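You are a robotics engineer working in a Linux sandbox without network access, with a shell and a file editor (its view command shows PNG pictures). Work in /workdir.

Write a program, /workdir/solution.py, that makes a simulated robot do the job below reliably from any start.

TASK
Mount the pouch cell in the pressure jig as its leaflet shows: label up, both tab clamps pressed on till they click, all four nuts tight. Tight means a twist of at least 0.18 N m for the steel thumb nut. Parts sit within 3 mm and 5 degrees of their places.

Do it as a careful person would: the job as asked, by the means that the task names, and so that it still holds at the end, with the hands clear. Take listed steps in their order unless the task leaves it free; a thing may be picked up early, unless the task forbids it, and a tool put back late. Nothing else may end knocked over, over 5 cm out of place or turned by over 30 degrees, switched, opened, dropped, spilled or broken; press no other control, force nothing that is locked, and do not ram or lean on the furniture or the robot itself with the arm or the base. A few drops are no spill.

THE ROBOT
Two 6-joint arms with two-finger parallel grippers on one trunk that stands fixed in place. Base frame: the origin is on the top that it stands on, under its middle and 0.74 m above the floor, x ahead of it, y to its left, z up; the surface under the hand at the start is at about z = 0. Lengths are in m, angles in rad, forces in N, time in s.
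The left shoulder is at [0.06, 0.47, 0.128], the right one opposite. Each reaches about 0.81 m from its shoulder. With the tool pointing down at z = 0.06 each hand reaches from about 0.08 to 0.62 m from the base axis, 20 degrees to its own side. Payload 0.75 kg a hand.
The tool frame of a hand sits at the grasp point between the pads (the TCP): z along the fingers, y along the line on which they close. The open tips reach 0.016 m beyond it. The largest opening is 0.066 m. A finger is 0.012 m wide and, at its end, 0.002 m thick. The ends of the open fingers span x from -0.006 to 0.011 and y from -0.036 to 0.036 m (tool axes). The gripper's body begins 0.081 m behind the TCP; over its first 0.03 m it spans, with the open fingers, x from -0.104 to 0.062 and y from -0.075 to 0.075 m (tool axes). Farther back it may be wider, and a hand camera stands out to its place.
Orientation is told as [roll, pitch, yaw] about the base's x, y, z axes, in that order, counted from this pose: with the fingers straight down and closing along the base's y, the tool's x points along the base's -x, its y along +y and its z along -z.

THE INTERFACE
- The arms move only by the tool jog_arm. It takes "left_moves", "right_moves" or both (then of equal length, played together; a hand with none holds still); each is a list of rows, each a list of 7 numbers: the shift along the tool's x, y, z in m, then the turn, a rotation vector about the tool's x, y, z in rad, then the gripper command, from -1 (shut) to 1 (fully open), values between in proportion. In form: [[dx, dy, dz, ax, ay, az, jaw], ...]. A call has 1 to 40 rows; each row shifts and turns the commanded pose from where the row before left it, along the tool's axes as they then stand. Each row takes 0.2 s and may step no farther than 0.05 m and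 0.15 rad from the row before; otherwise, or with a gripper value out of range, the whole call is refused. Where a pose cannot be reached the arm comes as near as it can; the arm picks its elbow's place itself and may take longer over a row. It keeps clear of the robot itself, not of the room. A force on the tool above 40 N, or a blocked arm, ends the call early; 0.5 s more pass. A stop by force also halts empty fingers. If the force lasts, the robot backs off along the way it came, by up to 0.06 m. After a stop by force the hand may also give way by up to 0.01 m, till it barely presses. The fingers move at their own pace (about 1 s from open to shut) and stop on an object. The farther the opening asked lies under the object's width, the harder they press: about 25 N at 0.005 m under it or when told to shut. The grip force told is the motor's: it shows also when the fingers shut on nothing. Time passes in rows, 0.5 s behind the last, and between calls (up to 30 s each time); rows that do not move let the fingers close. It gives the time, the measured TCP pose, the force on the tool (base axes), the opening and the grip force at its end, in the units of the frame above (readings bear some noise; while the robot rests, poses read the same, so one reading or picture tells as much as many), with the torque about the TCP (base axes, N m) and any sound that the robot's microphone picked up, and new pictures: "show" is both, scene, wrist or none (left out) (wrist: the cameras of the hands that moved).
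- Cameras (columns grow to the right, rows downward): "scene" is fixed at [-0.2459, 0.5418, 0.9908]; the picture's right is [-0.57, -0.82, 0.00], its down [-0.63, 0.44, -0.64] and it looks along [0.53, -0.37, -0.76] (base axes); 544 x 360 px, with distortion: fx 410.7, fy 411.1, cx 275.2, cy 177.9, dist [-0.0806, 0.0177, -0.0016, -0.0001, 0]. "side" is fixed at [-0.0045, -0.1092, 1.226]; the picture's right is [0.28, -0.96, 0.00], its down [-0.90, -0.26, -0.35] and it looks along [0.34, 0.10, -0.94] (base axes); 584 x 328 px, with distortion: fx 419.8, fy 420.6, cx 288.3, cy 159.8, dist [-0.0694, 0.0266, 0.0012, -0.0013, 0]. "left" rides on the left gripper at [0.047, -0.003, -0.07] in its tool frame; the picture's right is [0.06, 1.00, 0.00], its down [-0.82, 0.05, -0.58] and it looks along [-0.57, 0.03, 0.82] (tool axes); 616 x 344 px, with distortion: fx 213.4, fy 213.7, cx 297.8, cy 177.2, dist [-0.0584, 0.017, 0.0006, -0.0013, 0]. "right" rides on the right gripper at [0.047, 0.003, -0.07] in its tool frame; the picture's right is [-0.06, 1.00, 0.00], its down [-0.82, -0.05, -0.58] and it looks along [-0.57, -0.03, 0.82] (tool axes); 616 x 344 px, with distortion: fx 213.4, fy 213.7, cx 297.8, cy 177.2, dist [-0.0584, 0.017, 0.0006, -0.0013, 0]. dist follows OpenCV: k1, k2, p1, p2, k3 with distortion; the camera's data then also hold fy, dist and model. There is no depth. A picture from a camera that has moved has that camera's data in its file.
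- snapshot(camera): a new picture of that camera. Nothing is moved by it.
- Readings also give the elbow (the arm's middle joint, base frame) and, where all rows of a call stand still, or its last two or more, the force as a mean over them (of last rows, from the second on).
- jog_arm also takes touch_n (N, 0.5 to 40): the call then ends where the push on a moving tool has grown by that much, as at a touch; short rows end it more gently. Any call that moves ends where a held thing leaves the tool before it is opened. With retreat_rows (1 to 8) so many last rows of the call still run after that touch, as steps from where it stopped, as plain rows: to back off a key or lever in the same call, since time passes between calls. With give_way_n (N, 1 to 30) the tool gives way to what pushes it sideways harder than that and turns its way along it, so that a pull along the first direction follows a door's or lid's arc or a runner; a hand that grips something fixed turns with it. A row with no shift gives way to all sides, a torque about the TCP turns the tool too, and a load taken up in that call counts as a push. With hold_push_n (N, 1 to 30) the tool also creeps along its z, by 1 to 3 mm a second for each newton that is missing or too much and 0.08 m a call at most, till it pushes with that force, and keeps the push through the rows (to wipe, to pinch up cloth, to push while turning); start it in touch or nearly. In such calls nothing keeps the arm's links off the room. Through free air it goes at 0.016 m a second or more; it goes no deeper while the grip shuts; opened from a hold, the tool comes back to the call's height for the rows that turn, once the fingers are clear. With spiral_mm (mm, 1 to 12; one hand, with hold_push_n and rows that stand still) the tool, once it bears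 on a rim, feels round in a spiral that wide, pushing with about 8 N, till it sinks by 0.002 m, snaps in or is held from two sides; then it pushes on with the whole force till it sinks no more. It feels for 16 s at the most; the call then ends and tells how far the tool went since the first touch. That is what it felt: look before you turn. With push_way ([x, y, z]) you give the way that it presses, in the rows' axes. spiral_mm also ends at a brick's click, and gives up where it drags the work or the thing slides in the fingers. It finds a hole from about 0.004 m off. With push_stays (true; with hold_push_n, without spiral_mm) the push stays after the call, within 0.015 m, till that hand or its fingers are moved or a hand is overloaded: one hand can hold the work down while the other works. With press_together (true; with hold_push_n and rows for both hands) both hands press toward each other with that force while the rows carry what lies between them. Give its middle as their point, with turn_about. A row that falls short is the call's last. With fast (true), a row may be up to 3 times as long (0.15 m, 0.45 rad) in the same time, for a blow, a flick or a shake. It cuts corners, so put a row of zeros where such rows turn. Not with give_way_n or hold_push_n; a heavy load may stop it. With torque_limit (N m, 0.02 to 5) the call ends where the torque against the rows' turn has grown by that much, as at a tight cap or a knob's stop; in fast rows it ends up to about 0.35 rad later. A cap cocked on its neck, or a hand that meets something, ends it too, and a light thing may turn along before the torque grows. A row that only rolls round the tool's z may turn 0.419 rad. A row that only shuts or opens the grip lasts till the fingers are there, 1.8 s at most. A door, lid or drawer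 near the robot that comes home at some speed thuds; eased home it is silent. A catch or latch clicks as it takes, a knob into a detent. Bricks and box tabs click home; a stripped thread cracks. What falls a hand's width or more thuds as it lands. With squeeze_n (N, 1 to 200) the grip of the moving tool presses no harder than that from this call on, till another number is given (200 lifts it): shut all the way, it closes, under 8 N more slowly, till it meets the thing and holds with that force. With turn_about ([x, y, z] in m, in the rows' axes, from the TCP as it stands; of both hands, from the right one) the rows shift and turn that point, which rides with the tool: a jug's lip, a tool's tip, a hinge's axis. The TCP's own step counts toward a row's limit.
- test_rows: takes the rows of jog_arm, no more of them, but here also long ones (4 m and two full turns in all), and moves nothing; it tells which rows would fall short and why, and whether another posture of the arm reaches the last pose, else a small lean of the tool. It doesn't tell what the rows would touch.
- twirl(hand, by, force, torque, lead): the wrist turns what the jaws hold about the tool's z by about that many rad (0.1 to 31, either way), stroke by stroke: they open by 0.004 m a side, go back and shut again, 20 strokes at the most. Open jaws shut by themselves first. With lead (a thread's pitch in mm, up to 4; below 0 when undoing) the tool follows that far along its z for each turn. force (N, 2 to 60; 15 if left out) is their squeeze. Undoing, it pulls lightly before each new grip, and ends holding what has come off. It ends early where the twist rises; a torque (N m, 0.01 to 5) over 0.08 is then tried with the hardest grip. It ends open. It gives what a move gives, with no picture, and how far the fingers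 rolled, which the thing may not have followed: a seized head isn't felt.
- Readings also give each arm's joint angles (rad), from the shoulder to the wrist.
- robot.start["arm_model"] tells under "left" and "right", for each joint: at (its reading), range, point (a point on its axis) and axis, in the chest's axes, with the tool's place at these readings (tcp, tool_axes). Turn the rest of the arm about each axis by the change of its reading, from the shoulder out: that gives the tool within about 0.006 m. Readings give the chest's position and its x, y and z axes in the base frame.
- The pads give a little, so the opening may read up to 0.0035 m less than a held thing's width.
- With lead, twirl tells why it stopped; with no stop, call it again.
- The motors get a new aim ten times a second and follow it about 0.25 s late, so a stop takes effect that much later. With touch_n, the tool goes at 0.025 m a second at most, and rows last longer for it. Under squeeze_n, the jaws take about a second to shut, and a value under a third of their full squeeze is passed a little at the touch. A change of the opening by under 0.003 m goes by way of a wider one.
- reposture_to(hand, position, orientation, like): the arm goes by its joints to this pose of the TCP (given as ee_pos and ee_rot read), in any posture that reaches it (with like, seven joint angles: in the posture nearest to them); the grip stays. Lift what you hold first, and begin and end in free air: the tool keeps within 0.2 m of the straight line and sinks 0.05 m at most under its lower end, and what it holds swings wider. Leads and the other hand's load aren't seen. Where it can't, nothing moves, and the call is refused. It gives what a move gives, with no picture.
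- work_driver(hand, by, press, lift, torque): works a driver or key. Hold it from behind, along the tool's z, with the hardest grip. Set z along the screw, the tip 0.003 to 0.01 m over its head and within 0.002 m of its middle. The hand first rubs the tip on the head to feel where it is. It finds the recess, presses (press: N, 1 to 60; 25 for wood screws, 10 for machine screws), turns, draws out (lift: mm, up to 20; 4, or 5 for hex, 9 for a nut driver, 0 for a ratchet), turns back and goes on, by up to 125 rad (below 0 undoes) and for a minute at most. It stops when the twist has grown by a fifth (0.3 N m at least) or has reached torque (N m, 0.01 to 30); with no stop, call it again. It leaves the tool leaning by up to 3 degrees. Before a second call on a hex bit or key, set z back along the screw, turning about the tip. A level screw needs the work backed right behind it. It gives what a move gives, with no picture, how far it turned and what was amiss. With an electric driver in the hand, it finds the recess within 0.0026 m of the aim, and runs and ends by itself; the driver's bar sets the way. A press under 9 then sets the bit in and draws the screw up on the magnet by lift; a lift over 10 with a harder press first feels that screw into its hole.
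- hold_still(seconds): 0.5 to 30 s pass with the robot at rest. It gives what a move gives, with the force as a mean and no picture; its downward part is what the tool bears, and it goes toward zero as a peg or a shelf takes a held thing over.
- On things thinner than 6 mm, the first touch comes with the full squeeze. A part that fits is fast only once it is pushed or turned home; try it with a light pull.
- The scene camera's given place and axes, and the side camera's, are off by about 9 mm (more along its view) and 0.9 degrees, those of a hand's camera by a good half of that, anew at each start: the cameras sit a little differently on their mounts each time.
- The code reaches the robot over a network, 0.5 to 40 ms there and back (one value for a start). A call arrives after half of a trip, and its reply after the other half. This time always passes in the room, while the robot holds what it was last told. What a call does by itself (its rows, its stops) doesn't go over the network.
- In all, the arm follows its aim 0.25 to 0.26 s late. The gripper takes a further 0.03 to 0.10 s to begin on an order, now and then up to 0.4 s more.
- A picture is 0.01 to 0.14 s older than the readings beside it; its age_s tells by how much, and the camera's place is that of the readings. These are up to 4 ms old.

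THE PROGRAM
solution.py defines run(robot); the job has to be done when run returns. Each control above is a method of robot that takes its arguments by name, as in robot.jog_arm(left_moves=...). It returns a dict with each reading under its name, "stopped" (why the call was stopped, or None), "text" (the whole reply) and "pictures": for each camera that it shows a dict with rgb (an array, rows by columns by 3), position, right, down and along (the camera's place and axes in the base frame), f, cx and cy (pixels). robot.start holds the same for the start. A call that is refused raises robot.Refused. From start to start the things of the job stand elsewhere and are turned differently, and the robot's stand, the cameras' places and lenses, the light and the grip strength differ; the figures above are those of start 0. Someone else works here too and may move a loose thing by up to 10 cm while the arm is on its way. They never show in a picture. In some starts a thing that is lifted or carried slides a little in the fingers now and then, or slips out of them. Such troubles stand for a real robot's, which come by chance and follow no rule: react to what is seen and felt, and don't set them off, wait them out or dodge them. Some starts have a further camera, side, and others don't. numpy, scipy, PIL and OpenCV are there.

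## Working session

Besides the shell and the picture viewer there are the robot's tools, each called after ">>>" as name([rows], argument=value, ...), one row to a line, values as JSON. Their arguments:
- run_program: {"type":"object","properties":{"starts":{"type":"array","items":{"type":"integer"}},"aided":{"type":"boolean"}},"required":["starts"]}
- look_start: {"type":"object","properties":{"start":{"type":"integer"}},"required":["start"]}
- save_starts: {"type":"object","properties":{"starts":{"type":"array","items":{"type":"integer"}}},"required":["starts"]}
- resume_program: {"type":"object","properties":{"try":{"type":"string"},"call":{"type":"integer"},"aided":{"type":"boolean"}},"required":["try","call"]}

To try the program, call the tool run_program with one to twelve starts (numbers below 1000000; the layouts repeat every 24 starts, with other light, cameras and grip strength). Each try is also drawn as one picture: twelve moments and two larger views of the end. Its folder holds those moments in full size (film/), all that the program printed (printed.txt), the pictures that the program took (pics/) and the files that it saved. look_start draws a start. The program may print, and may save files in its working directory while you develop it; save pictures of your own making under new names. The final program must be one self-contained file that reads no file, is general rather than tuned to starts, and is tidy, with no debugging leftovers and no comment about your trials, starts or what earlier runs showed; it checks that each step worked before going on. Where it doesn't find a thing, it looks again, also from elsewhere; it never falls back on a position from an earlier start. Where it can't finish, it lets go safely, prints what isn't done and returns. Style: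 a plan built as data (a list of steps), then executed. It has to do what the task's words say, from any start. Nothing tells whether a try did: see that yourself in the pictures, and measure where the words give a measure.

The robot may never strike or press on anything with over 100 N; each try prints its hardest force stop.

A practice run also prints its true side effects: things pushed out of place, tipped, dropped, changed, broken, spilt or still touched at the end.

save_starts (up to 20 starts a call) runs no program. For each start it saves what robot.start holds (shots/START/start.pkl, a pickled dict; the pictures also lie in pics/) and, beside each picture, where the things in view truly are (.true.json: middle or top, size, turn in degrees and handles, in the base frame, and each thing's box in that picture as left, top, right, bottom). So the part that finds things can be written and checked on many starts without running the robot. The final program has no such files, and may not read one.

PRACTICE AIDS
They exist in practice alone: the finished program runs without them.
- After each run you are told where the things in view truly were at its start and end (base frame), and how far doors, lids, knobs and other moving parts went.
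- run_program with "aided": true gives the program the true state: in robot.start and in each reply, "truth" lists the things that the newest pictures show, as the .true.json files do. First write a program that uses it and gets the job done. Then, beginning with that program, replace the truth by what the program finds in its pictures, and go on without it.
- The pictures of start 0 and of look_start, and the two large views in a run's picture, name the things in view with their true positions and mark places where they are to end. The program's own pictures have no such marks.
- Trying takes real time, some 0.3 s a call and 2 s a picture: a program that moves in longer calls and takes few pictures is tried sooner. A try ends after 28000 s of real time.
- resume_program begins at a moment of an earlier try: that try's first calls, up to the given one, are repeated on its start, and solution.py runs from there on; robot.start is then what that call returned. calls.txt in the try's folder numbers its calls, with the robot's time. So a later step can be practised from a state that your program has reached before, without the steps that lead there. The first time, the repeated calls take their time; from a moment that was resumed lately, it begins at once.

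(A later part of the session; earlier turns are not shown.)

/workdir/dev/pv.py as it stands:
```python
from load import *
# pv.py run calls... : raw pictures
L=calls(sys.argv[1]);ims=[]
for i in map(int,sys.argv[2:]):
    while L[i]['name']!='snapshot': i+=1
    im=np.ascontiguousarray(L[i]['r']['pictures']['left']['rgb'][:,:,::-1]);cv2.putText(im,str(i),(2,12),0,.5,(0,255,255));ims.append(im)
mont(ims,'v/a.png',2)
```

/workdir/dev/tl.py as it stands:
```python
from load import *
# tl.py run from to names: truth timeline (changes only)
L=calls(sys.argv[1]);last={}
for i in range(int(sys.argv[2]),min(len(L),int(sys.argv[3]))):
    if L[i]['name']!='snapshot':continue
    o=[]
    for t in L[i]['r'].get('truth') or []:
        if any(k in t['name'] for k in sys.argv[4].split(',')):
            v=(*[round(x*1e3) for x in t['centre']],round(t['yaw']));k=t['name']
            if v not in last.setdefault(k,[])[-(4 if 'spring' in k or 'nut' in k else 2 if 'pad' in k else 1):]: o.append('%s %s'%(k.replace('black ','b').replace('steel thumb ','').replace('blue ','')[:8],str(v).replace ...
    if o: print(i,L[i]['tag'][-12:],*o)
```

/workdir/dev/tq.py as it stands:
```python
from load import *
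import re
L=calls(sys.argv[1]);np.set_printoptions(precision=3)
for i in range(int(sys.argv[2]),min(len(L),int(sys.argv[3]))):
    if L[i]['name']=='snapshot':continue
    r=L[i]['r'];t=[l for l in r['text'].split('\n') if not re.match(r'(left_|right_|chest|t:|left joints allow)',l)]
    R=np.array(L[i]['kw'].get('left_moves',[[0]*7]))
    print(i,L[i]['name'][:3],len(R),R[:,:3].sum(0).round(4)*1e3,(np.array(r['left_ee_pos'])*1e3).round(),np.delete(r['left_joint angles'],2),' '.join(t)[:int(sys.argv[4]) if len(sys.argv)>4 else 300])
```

```bash
cd /workdir; cd dev; python tl.py 035_start94 0 700 "pad,jig base" | cut -c1-130 | awk '!s[$0]++' | grep -E "jig|^[0-9]{1,2} " | head -40; cd ..; grep -vE "hold|settle|bare|^(top|pre|pou|red|spr|bla|thu)" runs/035_start94/log.txt | head -70 | cut -c1-150; cd dev; python tq.py 035_start94 44 56 10; cd ..; python dev/pv.py 035_start94 35 13 50 52
```

```text
3 e table over jig base (211,185,54,97) silicone (270,350,10,-90) silicone (179,345,7,126)
51 he lower pad silicone (114,389,4,133)
57 he lower pad silicone (270,350,10,-90) silicone (103,396,4,133)
61 he lower pad jig base (211,184,54,97)
110 he lower pad jig base (211,184,54,96)
187 ll, label up jig base (210,184,54,96)
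236 he red clamp jig base (211,184,54,96)
329 he upper pad jig base (211,184,54,95) silicone (189,181,23,-85) silicone (103,396,4,133)
372 he upper pad jig base (207,185,53,92) silicone (186,183,23,-88)
425 he upper pad jig base (207,185,53,91) silicone (185,183,23,-89) silicone (103,396,4,133)
552 he upper pad jig base (207,184,53,91) silicone (185,183,23,-89) silicone (103,396,4,133)
== look the table over [0] 0.0 02:03
jig base [(array([217.2, 182.7]), 0.41)]
silicone pad [(array([276.5, 347.5]), 0.37), (array([185.3, 343.6]), 0.4)]
  jig [-0.1 -0.3 -1.3] [-1.   0.3  0.1] 0.45 0.45 0.53
== lay in the lower pad [43] 72.8 02:10
 inspect silicone pad [185.2 343.5   7.9] moved [-0.1 -0.1 -0.1] lean 5 score 0.52 [49]
 plan None (2.4, 8)
  confirm [-0.1 -0.1 -0. ] 0.00
TROUBLE lay in the lower pad the silicone pad is no longer where it was [51] ['lay_in', 'bring', 'fetch', 'take', 'confirm']
  jig [-0.  0. -0.] [ 0.   0.1 -0.1] 0.52 0.52 0.53
 inspect silicone pad [183.3 342.3   9.6] moved [-1.9 -1.1  1.7] lean 0 score 0.00 [67]
jig base [(array([217.6, 182.5]), 0.41)]
silicone pad [(array([276.5, 347.5]), 0.37)]
 rummaged [(array([276.5, 347.5,  10.8]), 0.37)] [110]
 inspect silicone pad [276.6 347.6  10.6] moved [ 0.1  0.1 -0.3] lean 0 score 0.48 [116]
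 plan 0.1 None
  confirm [-0.   0.1  0.3] 0.50
  confirm [ 0.1  0.2 -0.1] 0.60
  closed 48.8 32.7N
  jig [-0.  -0.1 -0. ] [ 0.   0.1 -1.2] 0.59 0.59 0.59
   laid 18.2 [-0.1 -0.3  2.1] [-0.5 -0.1  0.3] [1.9, -2.3, -1.1]
  jig [0.1 0.3 0. ] [ 0.  -0.   0.1] 0.55 0.55 0.55
 VERIFY 1 [-0.2  1.  -0.3] [-1.8  0.5 -0.3] 0.50 [138]
== lay in the cell, label up [138] 204.5 02:13
 inspect pouch cell [197.8 449.5  10.6] moved [ 0.1  0.5 -0.3] lean 0 score 0.22 [144]
 plan None (3.2, 20)
  confirm [0.9 0.8 0.1] 0.24
  confirm [0.  0.2 0.2] 0.22
  closed 49.2 32.4N
 inspect pouch cell [269.5 471.8  11.4] moved [ 0.8 -0.3 -4.3] lean 1 score 0.41 [167]
 plan 1.6 None
  confirm [-0.1  0.2  0. ] 0.40
  confirm [-0.4  0.2 -0. ] 0.40
  closed 48.9 32.3N
  jig [ 0.2 -0.3 -0. ] [ 0. -0.  0.] 0.41 0.41 0.41
   laid 8.8 [1.  1.1 3.5] [-0.8 -0.8  0.5] [-2.1, 0.5, -0.8]
  jig [0.1 0.9 0. ] [-0.   0.  -0.1] 0.33 0.33 0.33
 VERIFY 1 [-0.5  0.7  2.5] [ 5.6 -1.2  0.2] 0.30 [187]
  jig [ 0.  -0.5 -0.9] [-0.8 -0.1 -0. ] 0.38 0.38 0.42
 VERIFY 3 [-0.5  1.2  2.5] [ 3.9 -0.3  0.5] 0.33 [193]
   pressed [ 1.  -0.6  2. ] [-0.2, 1.3, 8.0]
  jig [0. 0. 0.] [-0.  0. -0.] 0.44 0.44 0.44
 VERIFY 1 [-1.   0.1 -1.5] [-1.1  0.2 -0.2] 0.40 [201]
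== press on the red clamp [201] 292.2 02:15
 inspect red tab clamp [408.3 346.1  20.9] moved [0.  0.2 0.5] lean 23 score 0.38 [207]
 plan 0.7 None
  confirm [-0.2 -0.2  0.1] 0.59
  confirm [-0.2 -0.1  0. ] 0.63
  closed 18.1 25.9N
  jig [-0.2  0.4  0. ] [-0.  -0.   0.2] 0.33 0.33 0.33
   enter [0. 0.] [ 0.7 -1.3  5.1] [-3.3, 5.8, 7.5]
  jig [ 0.5 -0.1 -0. ] [ 0.   0.  -0.5] 0.26 0.26 0.26
   enter [0. 0.] [-0.6  0.7 -0.5] [0.4, -1.0, -0.4]
   HEARD ['snap'] [232]
   clip [ 0.   0.5 -0.2] [0.0, 0.7, 7.0]
  jig [-0.9 -0.3 -0. ] [-0.  -0.   0.5] 0.32 0.32 0.32
 VERIFY 1 [-0.1 -0.6  0.4] [ 2.4 -0.1  1.3] 0.47 [236]
== press on the black clamp [236] 343.9 02:16
 inspect black tab clamp [140.1  13.8  14. ] moved [-0.  -0.1  0.2] lean 25 score 0.41 [242]
 plan None (0.4, 0)
  confirm [-0.2  0.2  0.1] 0.50
  confirm [-0.  -0.2  0.1] 0.65
  closed 17.9 26.5N
 inspect black tab clamp [159.9   0.5  14.1] moved [ 0.2 -0.5 -0.6] lean 25 score 0.41 [264]
 plan 1.1 None
  confirm [0.4 0.3 0.1] 0.61
  confirm [-0.1 -0.6 -0.2] 0.73
  closed 17.9 23.2N
  jig [ 0.4 -0.2 -0. ] [ 0.   0.  -0.3] 0.30 0.30 0.30
   enter [0. 0.] [ 0.4 -0.5  0.1] [0.3, 2.0, -1.7]
44 jog 15 [  29.  -149.1   19.4] [187. 349.  86.] [ 0.792 -0.405  2.473 -0.028  1.197 -1.81 ] 
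46 jog 8 [ 1.5  1.6 -0. ] [189. 348.  87.] [ 0.789 -0.4    2.464 -0.028  1.201  0.086] 
48 jog 8 [ 1.8 -1.  -0. ] [188. 347.  87.] [ 0.791 -0.4    2.468 -0.024  1.201  1.988] 
50 jog 10 [-4.1  0.3 26.7] [186. 348.  60.] [ 0.883 -0.328  2.519 -0.11   1.103  0.079] 
52 jog 2 [0. 0. 0.] [186. 348.  60.] [ 0.883 -0.328  2.519 -0.11   1.103  0.079] 
53 jog 12 [ 13.7   9.7 -98.5] [185. 348. 159.] [ 0.885 -0.494  2.281 -0.099  1.504  0.047] 
54 rep 1 [0. 0. 0.] [185. 348. 159.] [ 0.883 -0.494  2.283 -0.099  1.504  0.045] 
55 jog 3 [  0.7   1.6 -13.3] [185. 348. 169.] [ 0.883 -0.499  2.253 -0.098  1.539  0.042] 
```

View /workdir/v/a.png

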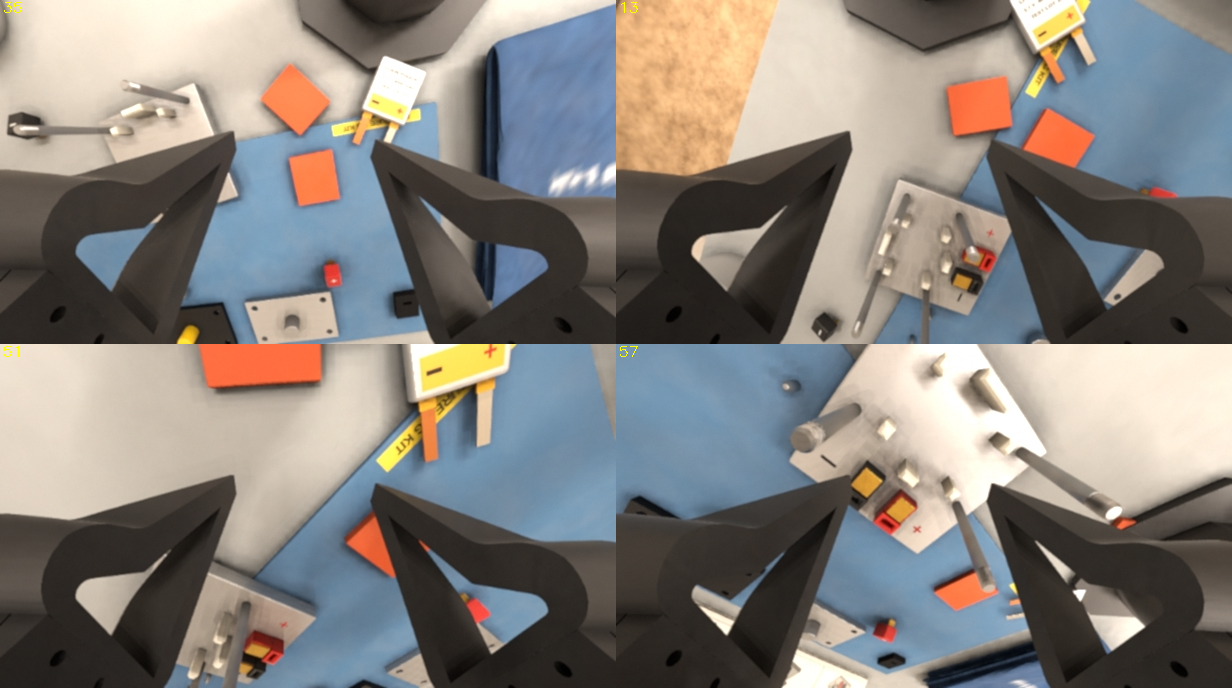

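View /workdir/runs/035_start94/film.png

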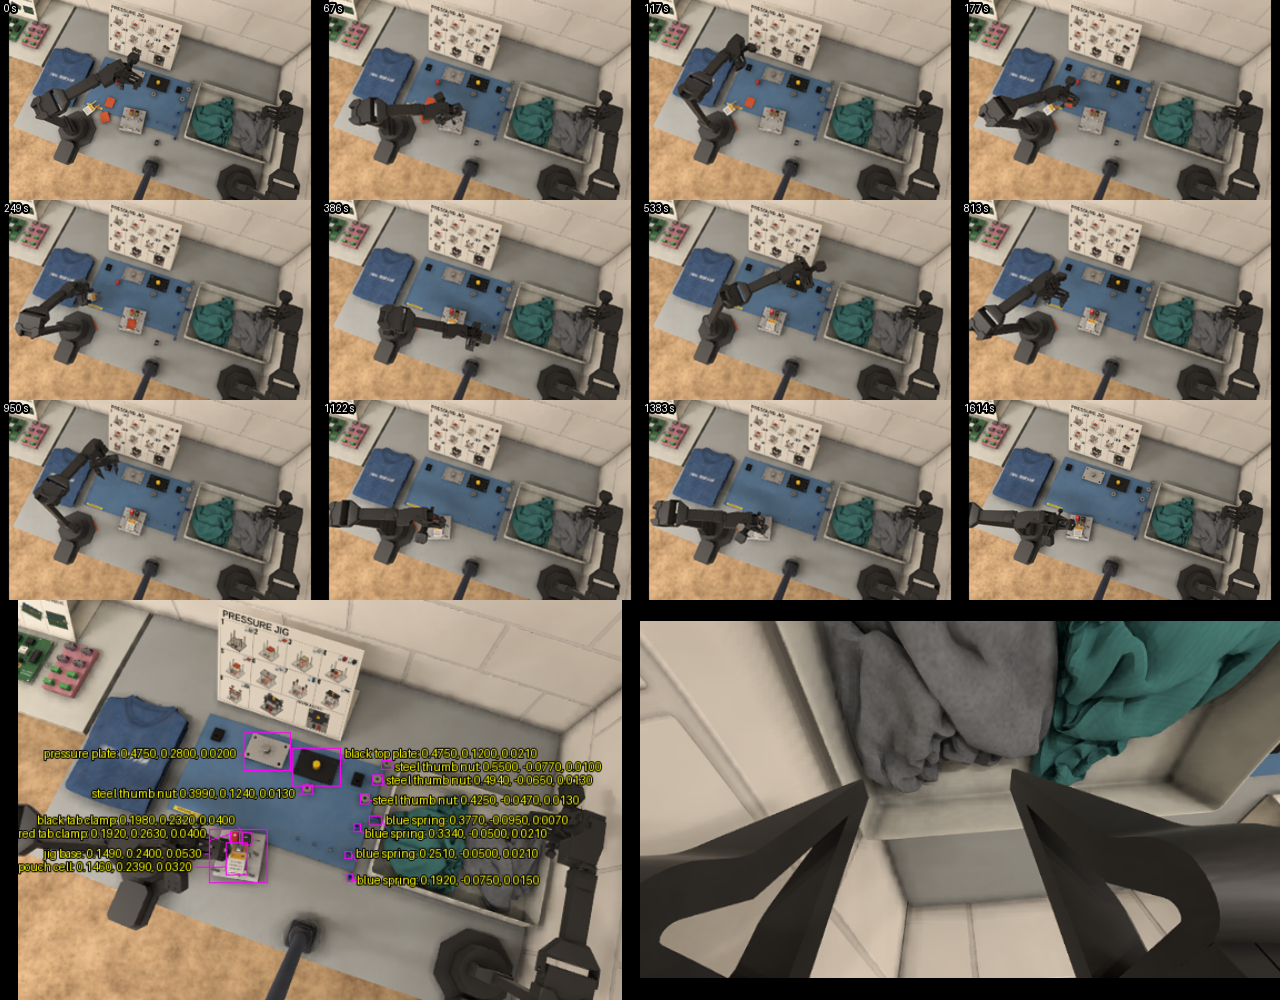

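```bash
cd /workdir; ls; wc -l src/*; cat build.py
```

```text
build.py
dev
lg
mont.py
pics
runs
shots
solution.py
src
src_old1
src_old2
src_old3
src_old4
st
start0
v
   173 src/10_geometry.py
   175 src/20_shapes.py
   172 src/25_parts.py
   134 src/30_camera.py
   158 src/40_fit.py
   245 src/45_search.py
   230 src/50_plan.py
   153 src/60_arm.py
   272 src/70_job.py
   360 src/80_mount.py
    68 src/90_run.py
  2140 total
"""build.py [extra files]: concatenates src/*.py (+ extras) into solution.py"""
import sys,glob
open('solution.py','w').write(''.join(open(f).read() for f in sorted(glob.glob('src/*.py'))+sys.argv[1:]))
```

```bash
cd /workdir; cat src/70_job.py
```

```text
# ---------------------------------------------------------------- looking, taking and carrying

# Poses from which the table is surveyed: bearing and reach from the shoulder, height, turn, pitch and roll.
SURVEY = [(-0.4, 0.48, 0.16, 0.7, -0.3, 0), (-0.3, 0.36, 0.15, 0.7, -0.45, 0), (0.0, 0.36, 0.15, -0.7, -0.45, 0),
          (-0.5, 0.45, 0.18, -1.3, -0.1, 0.25), (-0.75, 0.42, 0.2, -2.2, -0.1, 0), (-1.1, 0.2, 0.15, 0, -0.45, 0),
          (-1.45, 0.33, 0.22, -0.3, -0.35, 0), (-1.3, 0.44, 0.16, -0.3, -0.45, 0), (-1.25, 0.5, 0.15, -0.4, -0.3, 0),
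          (-1.2, 0.55, 0.18, -0.7, 0.15, 0), (-1.0, 0.55, 0.2, -0.7, 0.25, 0), (-0.8, 0.6, 0.15, 0, 0.3, 0),
          (-0.8, 0.55, 0.18, 0, 0.15, 0), (-1.0, 0.5, 0.18, 1.2, -0.1, -0.25), (-0.7, 0.42, 0.2, 2.7, -0.1, 0),
          (-0.75, 0.34, 0.17, 1.2, -0.2, 0.3), (-0.6, 0.2, 0.17, 0.4, -0.4, 0), (-0.8, 0.36, 0.3, 0, -0.15, 0)]

# Ways in which a part may have slid between the fingertips, in the tool frame; the first is not at all.
SLIDES = [frame((x * MM, 0, PINCH_DEPTH + z * MM), about(1, degrees * DEG)) @ frame((0, 0, -PINCH_DEPTH))
          for degrees in (0, -12, 12, -26, 26) for x, z in ((0, 0), (-4, 0), (4, 0), (0, 4))]


class Handler:
    """Finds, takes and carries parts."""

    def __init__(self, robot):
        self.arm = Arm(robot)
        self.rig = self.arm.rig
        self.bench = None
        self.held = None        # the body between the fingers
        self.grip = None

    def tour(self, nudge=0.0):
        """Pictures of the whole work area; a nudge takes them from other places."""
        views = []
        for bearing, reach, height, turn, pitch, roll in SURVEY:
            place = self.rig.kinematics.shoulder * [1, 1, 0] + about(2, bearing) @ [reach - abs(nudge) / 15, 0, height]
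            self.arm.swing(pointing_down(place, bearing + turn + nudge, pitch, roll))
            views.append(self.arm.look())
        return views

    def get_bearings(self):
        """Learns the errors of the arm and its camera, and where all things lie."""
        self.arm.resync()
        views = self.tour()
        self.rig.balance(views)
        matches = match_features(views)
        if calibrate(self.rig, views, matches) < 150:
            raise Trouble("the pictures of the table do not fit together")
        self.bench = Bench(level_on_mat(self.rig, views), self.rig.kinematics.shoulder)
        self.bench.search(JIG, Evidence(views, *WORK_AREA), views)
        for jig in self.bench.loose(JIG):
            calibrate(self.rig, views, matches, (JIG.shape, fit(JIG.shape, jig.pose, views, [], doubt_of(2, 2, 2, 2))))
        self.bench = Bench(level_on_mat(self.rig, views), self.rig.kinematics.shoulder)
        self.take_stock(views)

    def take_stock(self, views):
        """Forgets the loose parts that are no longer where they were, and searches for all missing ones."""
        for body in [body for kind in KINDS[1:] for body in self.bench.loose(kind)]:
            if self.bench.shown(body, best_views(views, body.skin, 4)) < Bench.CONVINCING:
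                self.bench.bodies.remove(body)
        evidence = Evidence(views, *WORK_AREA)
        for kind in KINDS:
            self.bench.search(kind, evidence, views)
            log(kind.name,[(b.middle[:2]/MM,round(b.score,2).__float__()) for b in self.bench.loose(kind)]) #DBG

    def raised(self, pose, height):
        """Poses that lead straight up to a height, drawn in where the reach ends."""
        poses = []
        for z in np.linspace(pose[2, 3], height, int(max(0, height - pose[2, 3]) / 0.03 + 1.9))[1:]:
            pose = shifted(pose, (z - pose[2, 3]) * UP)
            inward = 5 * MM * unit((self.rig.kinematics.shoulder - pose[:3, 3]) * [1, 1, 0])
            pose = next((drawn for n in range(12) if self.rig.joints(drawn := shifted(pose, n * inward)) is not None),
                        pose)
            poses.append(pose)
        return poses

    def travel(self, goal):
        """Goes to a pose by the lowest way that leaves room round the hand and its load."""
        planner = Planner(self.rig, self.bench, self.held)
        start, gape = self.arm.tool, max(self.arm.opening, self.arm.jaws)
        load = self.held and inverse(self.grip.hold)
        ends = [(pose[:3, 3], planner.passage(pose, gape, load) - 3 * MM) for pose in (start, goal)]

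        def clear(tool):
            needed = min(15 * MM, *(room + 0.25 * length(tool[:3, 3] - place) for place, room in ends))
            return planner.passage(tool, gape, load) > needed

        for height in (0.0, 0.08, 0.12, 0.16, 0.2):
            up, down = self.raised(start, height), [goal, *self.raised(goal, height)][::-1]
            across = np.linspace(self.arm.joints(up[-1]) if up else self.arm.q, self.arm.joints(down[0]), 25)
            if all(clear(self.rig.tool(q)) for q in across):
                break
        corners = [*up, *up[-1:], *down[:-1][:1], *down]
        self.arm.swing(*corners, step=0.031 if self.held else 0.04)

    def look_round(self, body):
        """Three close pictures of a body from different sides."""
        self.arm.jaws = WIDEST
        poses = Planner(self.rig, self.bench, body).viewpoints()
        views = []
        for pose in sorted(poses, key=lambda pose: -self.arm.q[5] * self.rig.joints(pose)[5]):
            self.travel(pose)
            views.append(self.arm.look())
        return views

    def inspect(self, body):
        """Finds a loose body anew in close pictures; gives None if it is not there."""
        views = self.look_round(body)
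        self.bench.bodies.remove(body)
        evidence = Evidence(views, body.middle[:2] - 0.05, body.middle[:2] + 0.05)
        free = length(evidence.places - body.middle[:2]) < 0.03
        found = [self.bench.examine(body.kind, [body.pose], views, on_floor=False),
                 *[self.bench.examine(body.kind, poses, views) for poses in evidence.proposals(body.kind, free, 1)]]
        for jig in self.bench.loose(JIG):
            if length((jig.middle - body.middle)[:2]) < 0.08 and max(map(score_of, found)) < 0.55:
                found += self.bench.rummage(body.kind, jig, views)
        found = max(found, key=score_of)
        log(' inspect',body.kind.name,found.middle/MM,'moved',(found.middle-body.middle)/MM,'lean %.0f score %.2f'%(lean(found.pose)/DEG,found.score),NCALL);SHOW(views,found) #DBG
        if found.score < Bench.CONVINCING:
            return None
        self.bench.bodies.append(found)
        return found

    def seek(self, kind, nudge):
        """Searches the table again and, if one of a kind is still missing, the jig."""
        self.clear_off()
        self.take_stock(self.tour(nudge))
        for jig in self.bench.loose(JIG) if self.bench.missing(kind) else ():
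            self.bench.bodies += sorted(self.bench.rummage(kind, jig, self.look_round(jig)), key=score_of)[-1:]
            log(' rummaged',[(b.middle/MM,round(b.score,2).__float__()) for b in self.bench.loose(kind)],NCALL) #DBG

    def find(self, kind):
        """A loose part of a kind, freshly seen; one that lies on top of other things comes first."""
        def urgency(body):
            return body.score + (self.bench.hover(kind, body.pose) > 8 * MM)

        for nudge in (None, 0.0, 0.2, -0.2):
            if nudge is not None:
                self.seek(kind, nudge)
            for body in sorted(self.bench.loose(kind), key=urgency, reverse=True):
                if body := self.inspect(body):
                    return body
                if nudge is None:
                    break
        raise Trouble(f"no loose {kind.name} is in sight")

    def clear_off(self):
        """Draws the empty hand up above everything."""
        if poses := self.raised(self.arm.tool, 0.17):
            self.arm.swing(*poses)
        self.arm.jaws = WIDEST

    def confirm(self, body):
        """Looks whether a body is still in its place, and sharpens its pose."""
        view = self.arm.look()
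        blockers = self.bench.near(body.middle, 0.06, body)
        pose = fit(body.kind.shape, body.pose, [view], blockers, doubt_of(2, 0.3, 0.5, 3))
        score = agreement(body.kind.shape, pose, [view], blockers)
        log('  confirm',(pose-body.pose)[:3,3]/MM,'%.2f'%score) #DBG
        body.pose = pose
        SHOW([view],body) #DBG
        if score < min(0.5 * body.score, 1.2 * Bench.CONVINCING):
            raise Trouble(f"the {body.kind.name} is no longer where it was")

    def take(self, body, grip):
        """Closes the fingers on a body and lifts it."""
        arm = self.arm
        arm.jaws = grip.gape
        self.travel(shifted(body.pose @ grip.taking, LIFT * UP))
        if abs(arm.opening - grip.gape) > 1.5 * MM:
            arm.open(grip.gape)
        self.confirm(body)
        arm.glide(shifted(body.pose @ grip.taking, 0.6 * LIFT * UP))
        arm.glide(shifted(body.pose @ grip.taking, 4 * MM * UP))
        self.confirm(body)
        around = body.pose @ grip.taking
        arm.settle(around, 0.7 * MM)
        if length(arm.miss(around)) > 4 * MM:
            raise Trouble(f"the fingers do not get down round the {body.kind.name}")
        arm.open(grip.width - SQUEEZE)
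        grip.hold = grip.hold @ twist(untwist(inverse(around) @ arm.tool) * [1, 0, 1, 0, 1, 0])
        self.held, self.grip = body, grip
        log('  closed %.1f %.1fN'%(arm.opening/MM,arm.reply['left_gripper_force'])) #DBG
        if not self.holding():
            raise Trouble(f"the fingers have not closed on the {body.kind.name} as they should")
        arm.glide(*self.raised(arm.tool, arm.tool[2, 3] + 0.9 * LIFT))
        self.check_hold(arm.look())

    def holding(self):
        return -4.5 * MM < self.arm.opening - self.grip.width < 2.5 * MM

    def check_hold(self, view, must_show=True):
        """Measures how the held part sits in the fingers; gives the angle by which it has turned in them."""
        body, grip, shape = self.held, self.grip, self.held.kind.shape
        if not self.holding():
            raise Trouble(f"the fingers do not hold the {body.kind.name} as they should")
        found = []
        for slide in SLIDES:
            pose = fit(shape, view.tool @ slide @ inverse(grip.hold), [view], [], doubt_of(2, 1, 4, 4), (8, 4, 2, 2))
            found.append((edge_agreement(shape, pose, [view], []), pose))
            if found[0][0] > 0.56:
                break
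        score, pose = clearly_best(found)
        d=untwist(grip.hold@inverse(view.tool)@pose);log('  hold',d[:3]/MM,d[3:]/DEG,'%.2f/%.2f n%d'%(score,found[0][0],len(found)),'open %.1f'%(self.arm.opening/MM),NCALL);SHOW([view],Body(body.kind,pose)) #DBG
        if score < Bench.CONVINCING:
            if must_show:
                raise Trouble(f"the {body.kind.name} is not to be seen in the fingers")
            return 0.0
        before, grip.hold = grip.hold, inverse(pose) @ view.tool
        body.pose = pose
        return length(untwist(inverse(before) @ grip.hold)[3:])

    def let_go(self, slack, rise=LIFT):
        """Opens the fingers a little and draws them off upward."""
        self.held.pose = self.arm.tool @ inverse(self.grip.hold)
        self.held = None
        self.arm.open(self.grip.width + slack)
        self.arm.glide(*self.raised(self.arm.tool, self.arm.tool[2, 3] + rise), step=12 * MM)

    def set_down(self):
        """Puts the held part on a free place."""
        for _ in range(3):
            end = Planner(self.rig, self.bench, self.held).landing(self.grip)
            self.travel(shifted(end @ self.grip.hold, LIFT * UP))
            if self.check_hold(self.arm.look(), must_show=False) < 4 * DEG:
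                break
        self.arm.glide(shifted(end @ self.grip.hold, 6 * MM * UP))
        self.arm.push(end @ self.grip.hold)
        self.let_go(12 * MM)

    def fetch(self, kind, seat):
        """Gets a part into the fingers, square for its seat; awkward ones are first set down handily."""
        body = self.find(kind)
        for _ in range(5):
            planner = Planner(self.rig, self.bench, body)
            direct = planner.choose([(seat @ spin, 0) for spin in kind.spins()], True)
            detour = None if direct and direct.cost < 6 else planner.detour()
            log(' plan',direct and round(direct.cost,1),detour and (round(detour.cost,1).item(),round(lean(body.pose@detour.hold)/DEG))) #DBG
            if direct and (not detour or direct.cost < detour.cost + 4):
                return self.take(body, direct)
            if not detour:
                break
            self.take(body, detour)
            self.set_down()
            body = self.inspect(body) or self.find(kind)
        body.score = 0.0
        raise Trouble(f"there is no way to grip the {kind.name}")

    def recover(self):
        """Gets the hand empty and above everything after an attempt that went wrong."""
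        arm = self.arm
        if self.bench:
            self.bench.mishaps.append(arm.goal)
        if self.held:
            self.held.pose = arm.tool @ inverse(self.grip.hold)
            if not self.holding():
                self.held.pose, self.held.score = self.bench.laid_flat(self.held.kind, self.held.pose), 1.0
                self.held = None
        if not self.held:
            arm.open(arm.opening + 8 * MM)
        for pose in self.raised(arm.tool, 0.16)[-1:]:
            arm.push(pose, 10 * MM)
        arm.resync()
        if self.held:
            self.set_down()
        self.clear_off()

    def lower_load(self):
        """Lowers a part that is still in the fingers till it touches."""
        if self.held:
            height = self.bench.hover(self.held.kind, self.arm.tool @ inverse(self.grip.hold))
            self.arm.push(shifted(self.arm.tool, -height * UP), touch_n=12)

    def release_load(self):
        if self.held:
            self.let_go(12 * MM)
```

```bash
cd /workdir/dev; python tl.py 035_start94 300 1302 "jig base" | head -60
```

```text
301 he upper pad jig base (211,184,54,96)
329 he upper pad jig base (211,184,54,95)
372 he upper pad jig base (207,185,53,92)
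425 he upper pad jig base (207,185,53,91)
552 he upper pad jig base (207,184,53,91)
701 he upper pad jig base (206,185,53,91)
832 he upper pad jig base (182,168,53,111)
838 he upper pad jig base (181,168,53,111)
840 he upper pad jig base (143,200,53,93)
842 he upper pad jig base (149,244,53,107)
844 he upper pad jig base (149,243,53,107)
884 he upper pad jig base (148,241,53,107)
887 he upper pad jig base (149,243,53,107)
927 he upper pad jig base (151,243,53,99)
968 he upper pad jig base (151,243,53,98)
1011 he upper pad jig base (150,241,53,100)
1013 he upper pad jig base (147,239,53,105)
1205 he upper pad jig base (145,239,53,104)
1301 he upper pad jig base (149,240,53,101)
```

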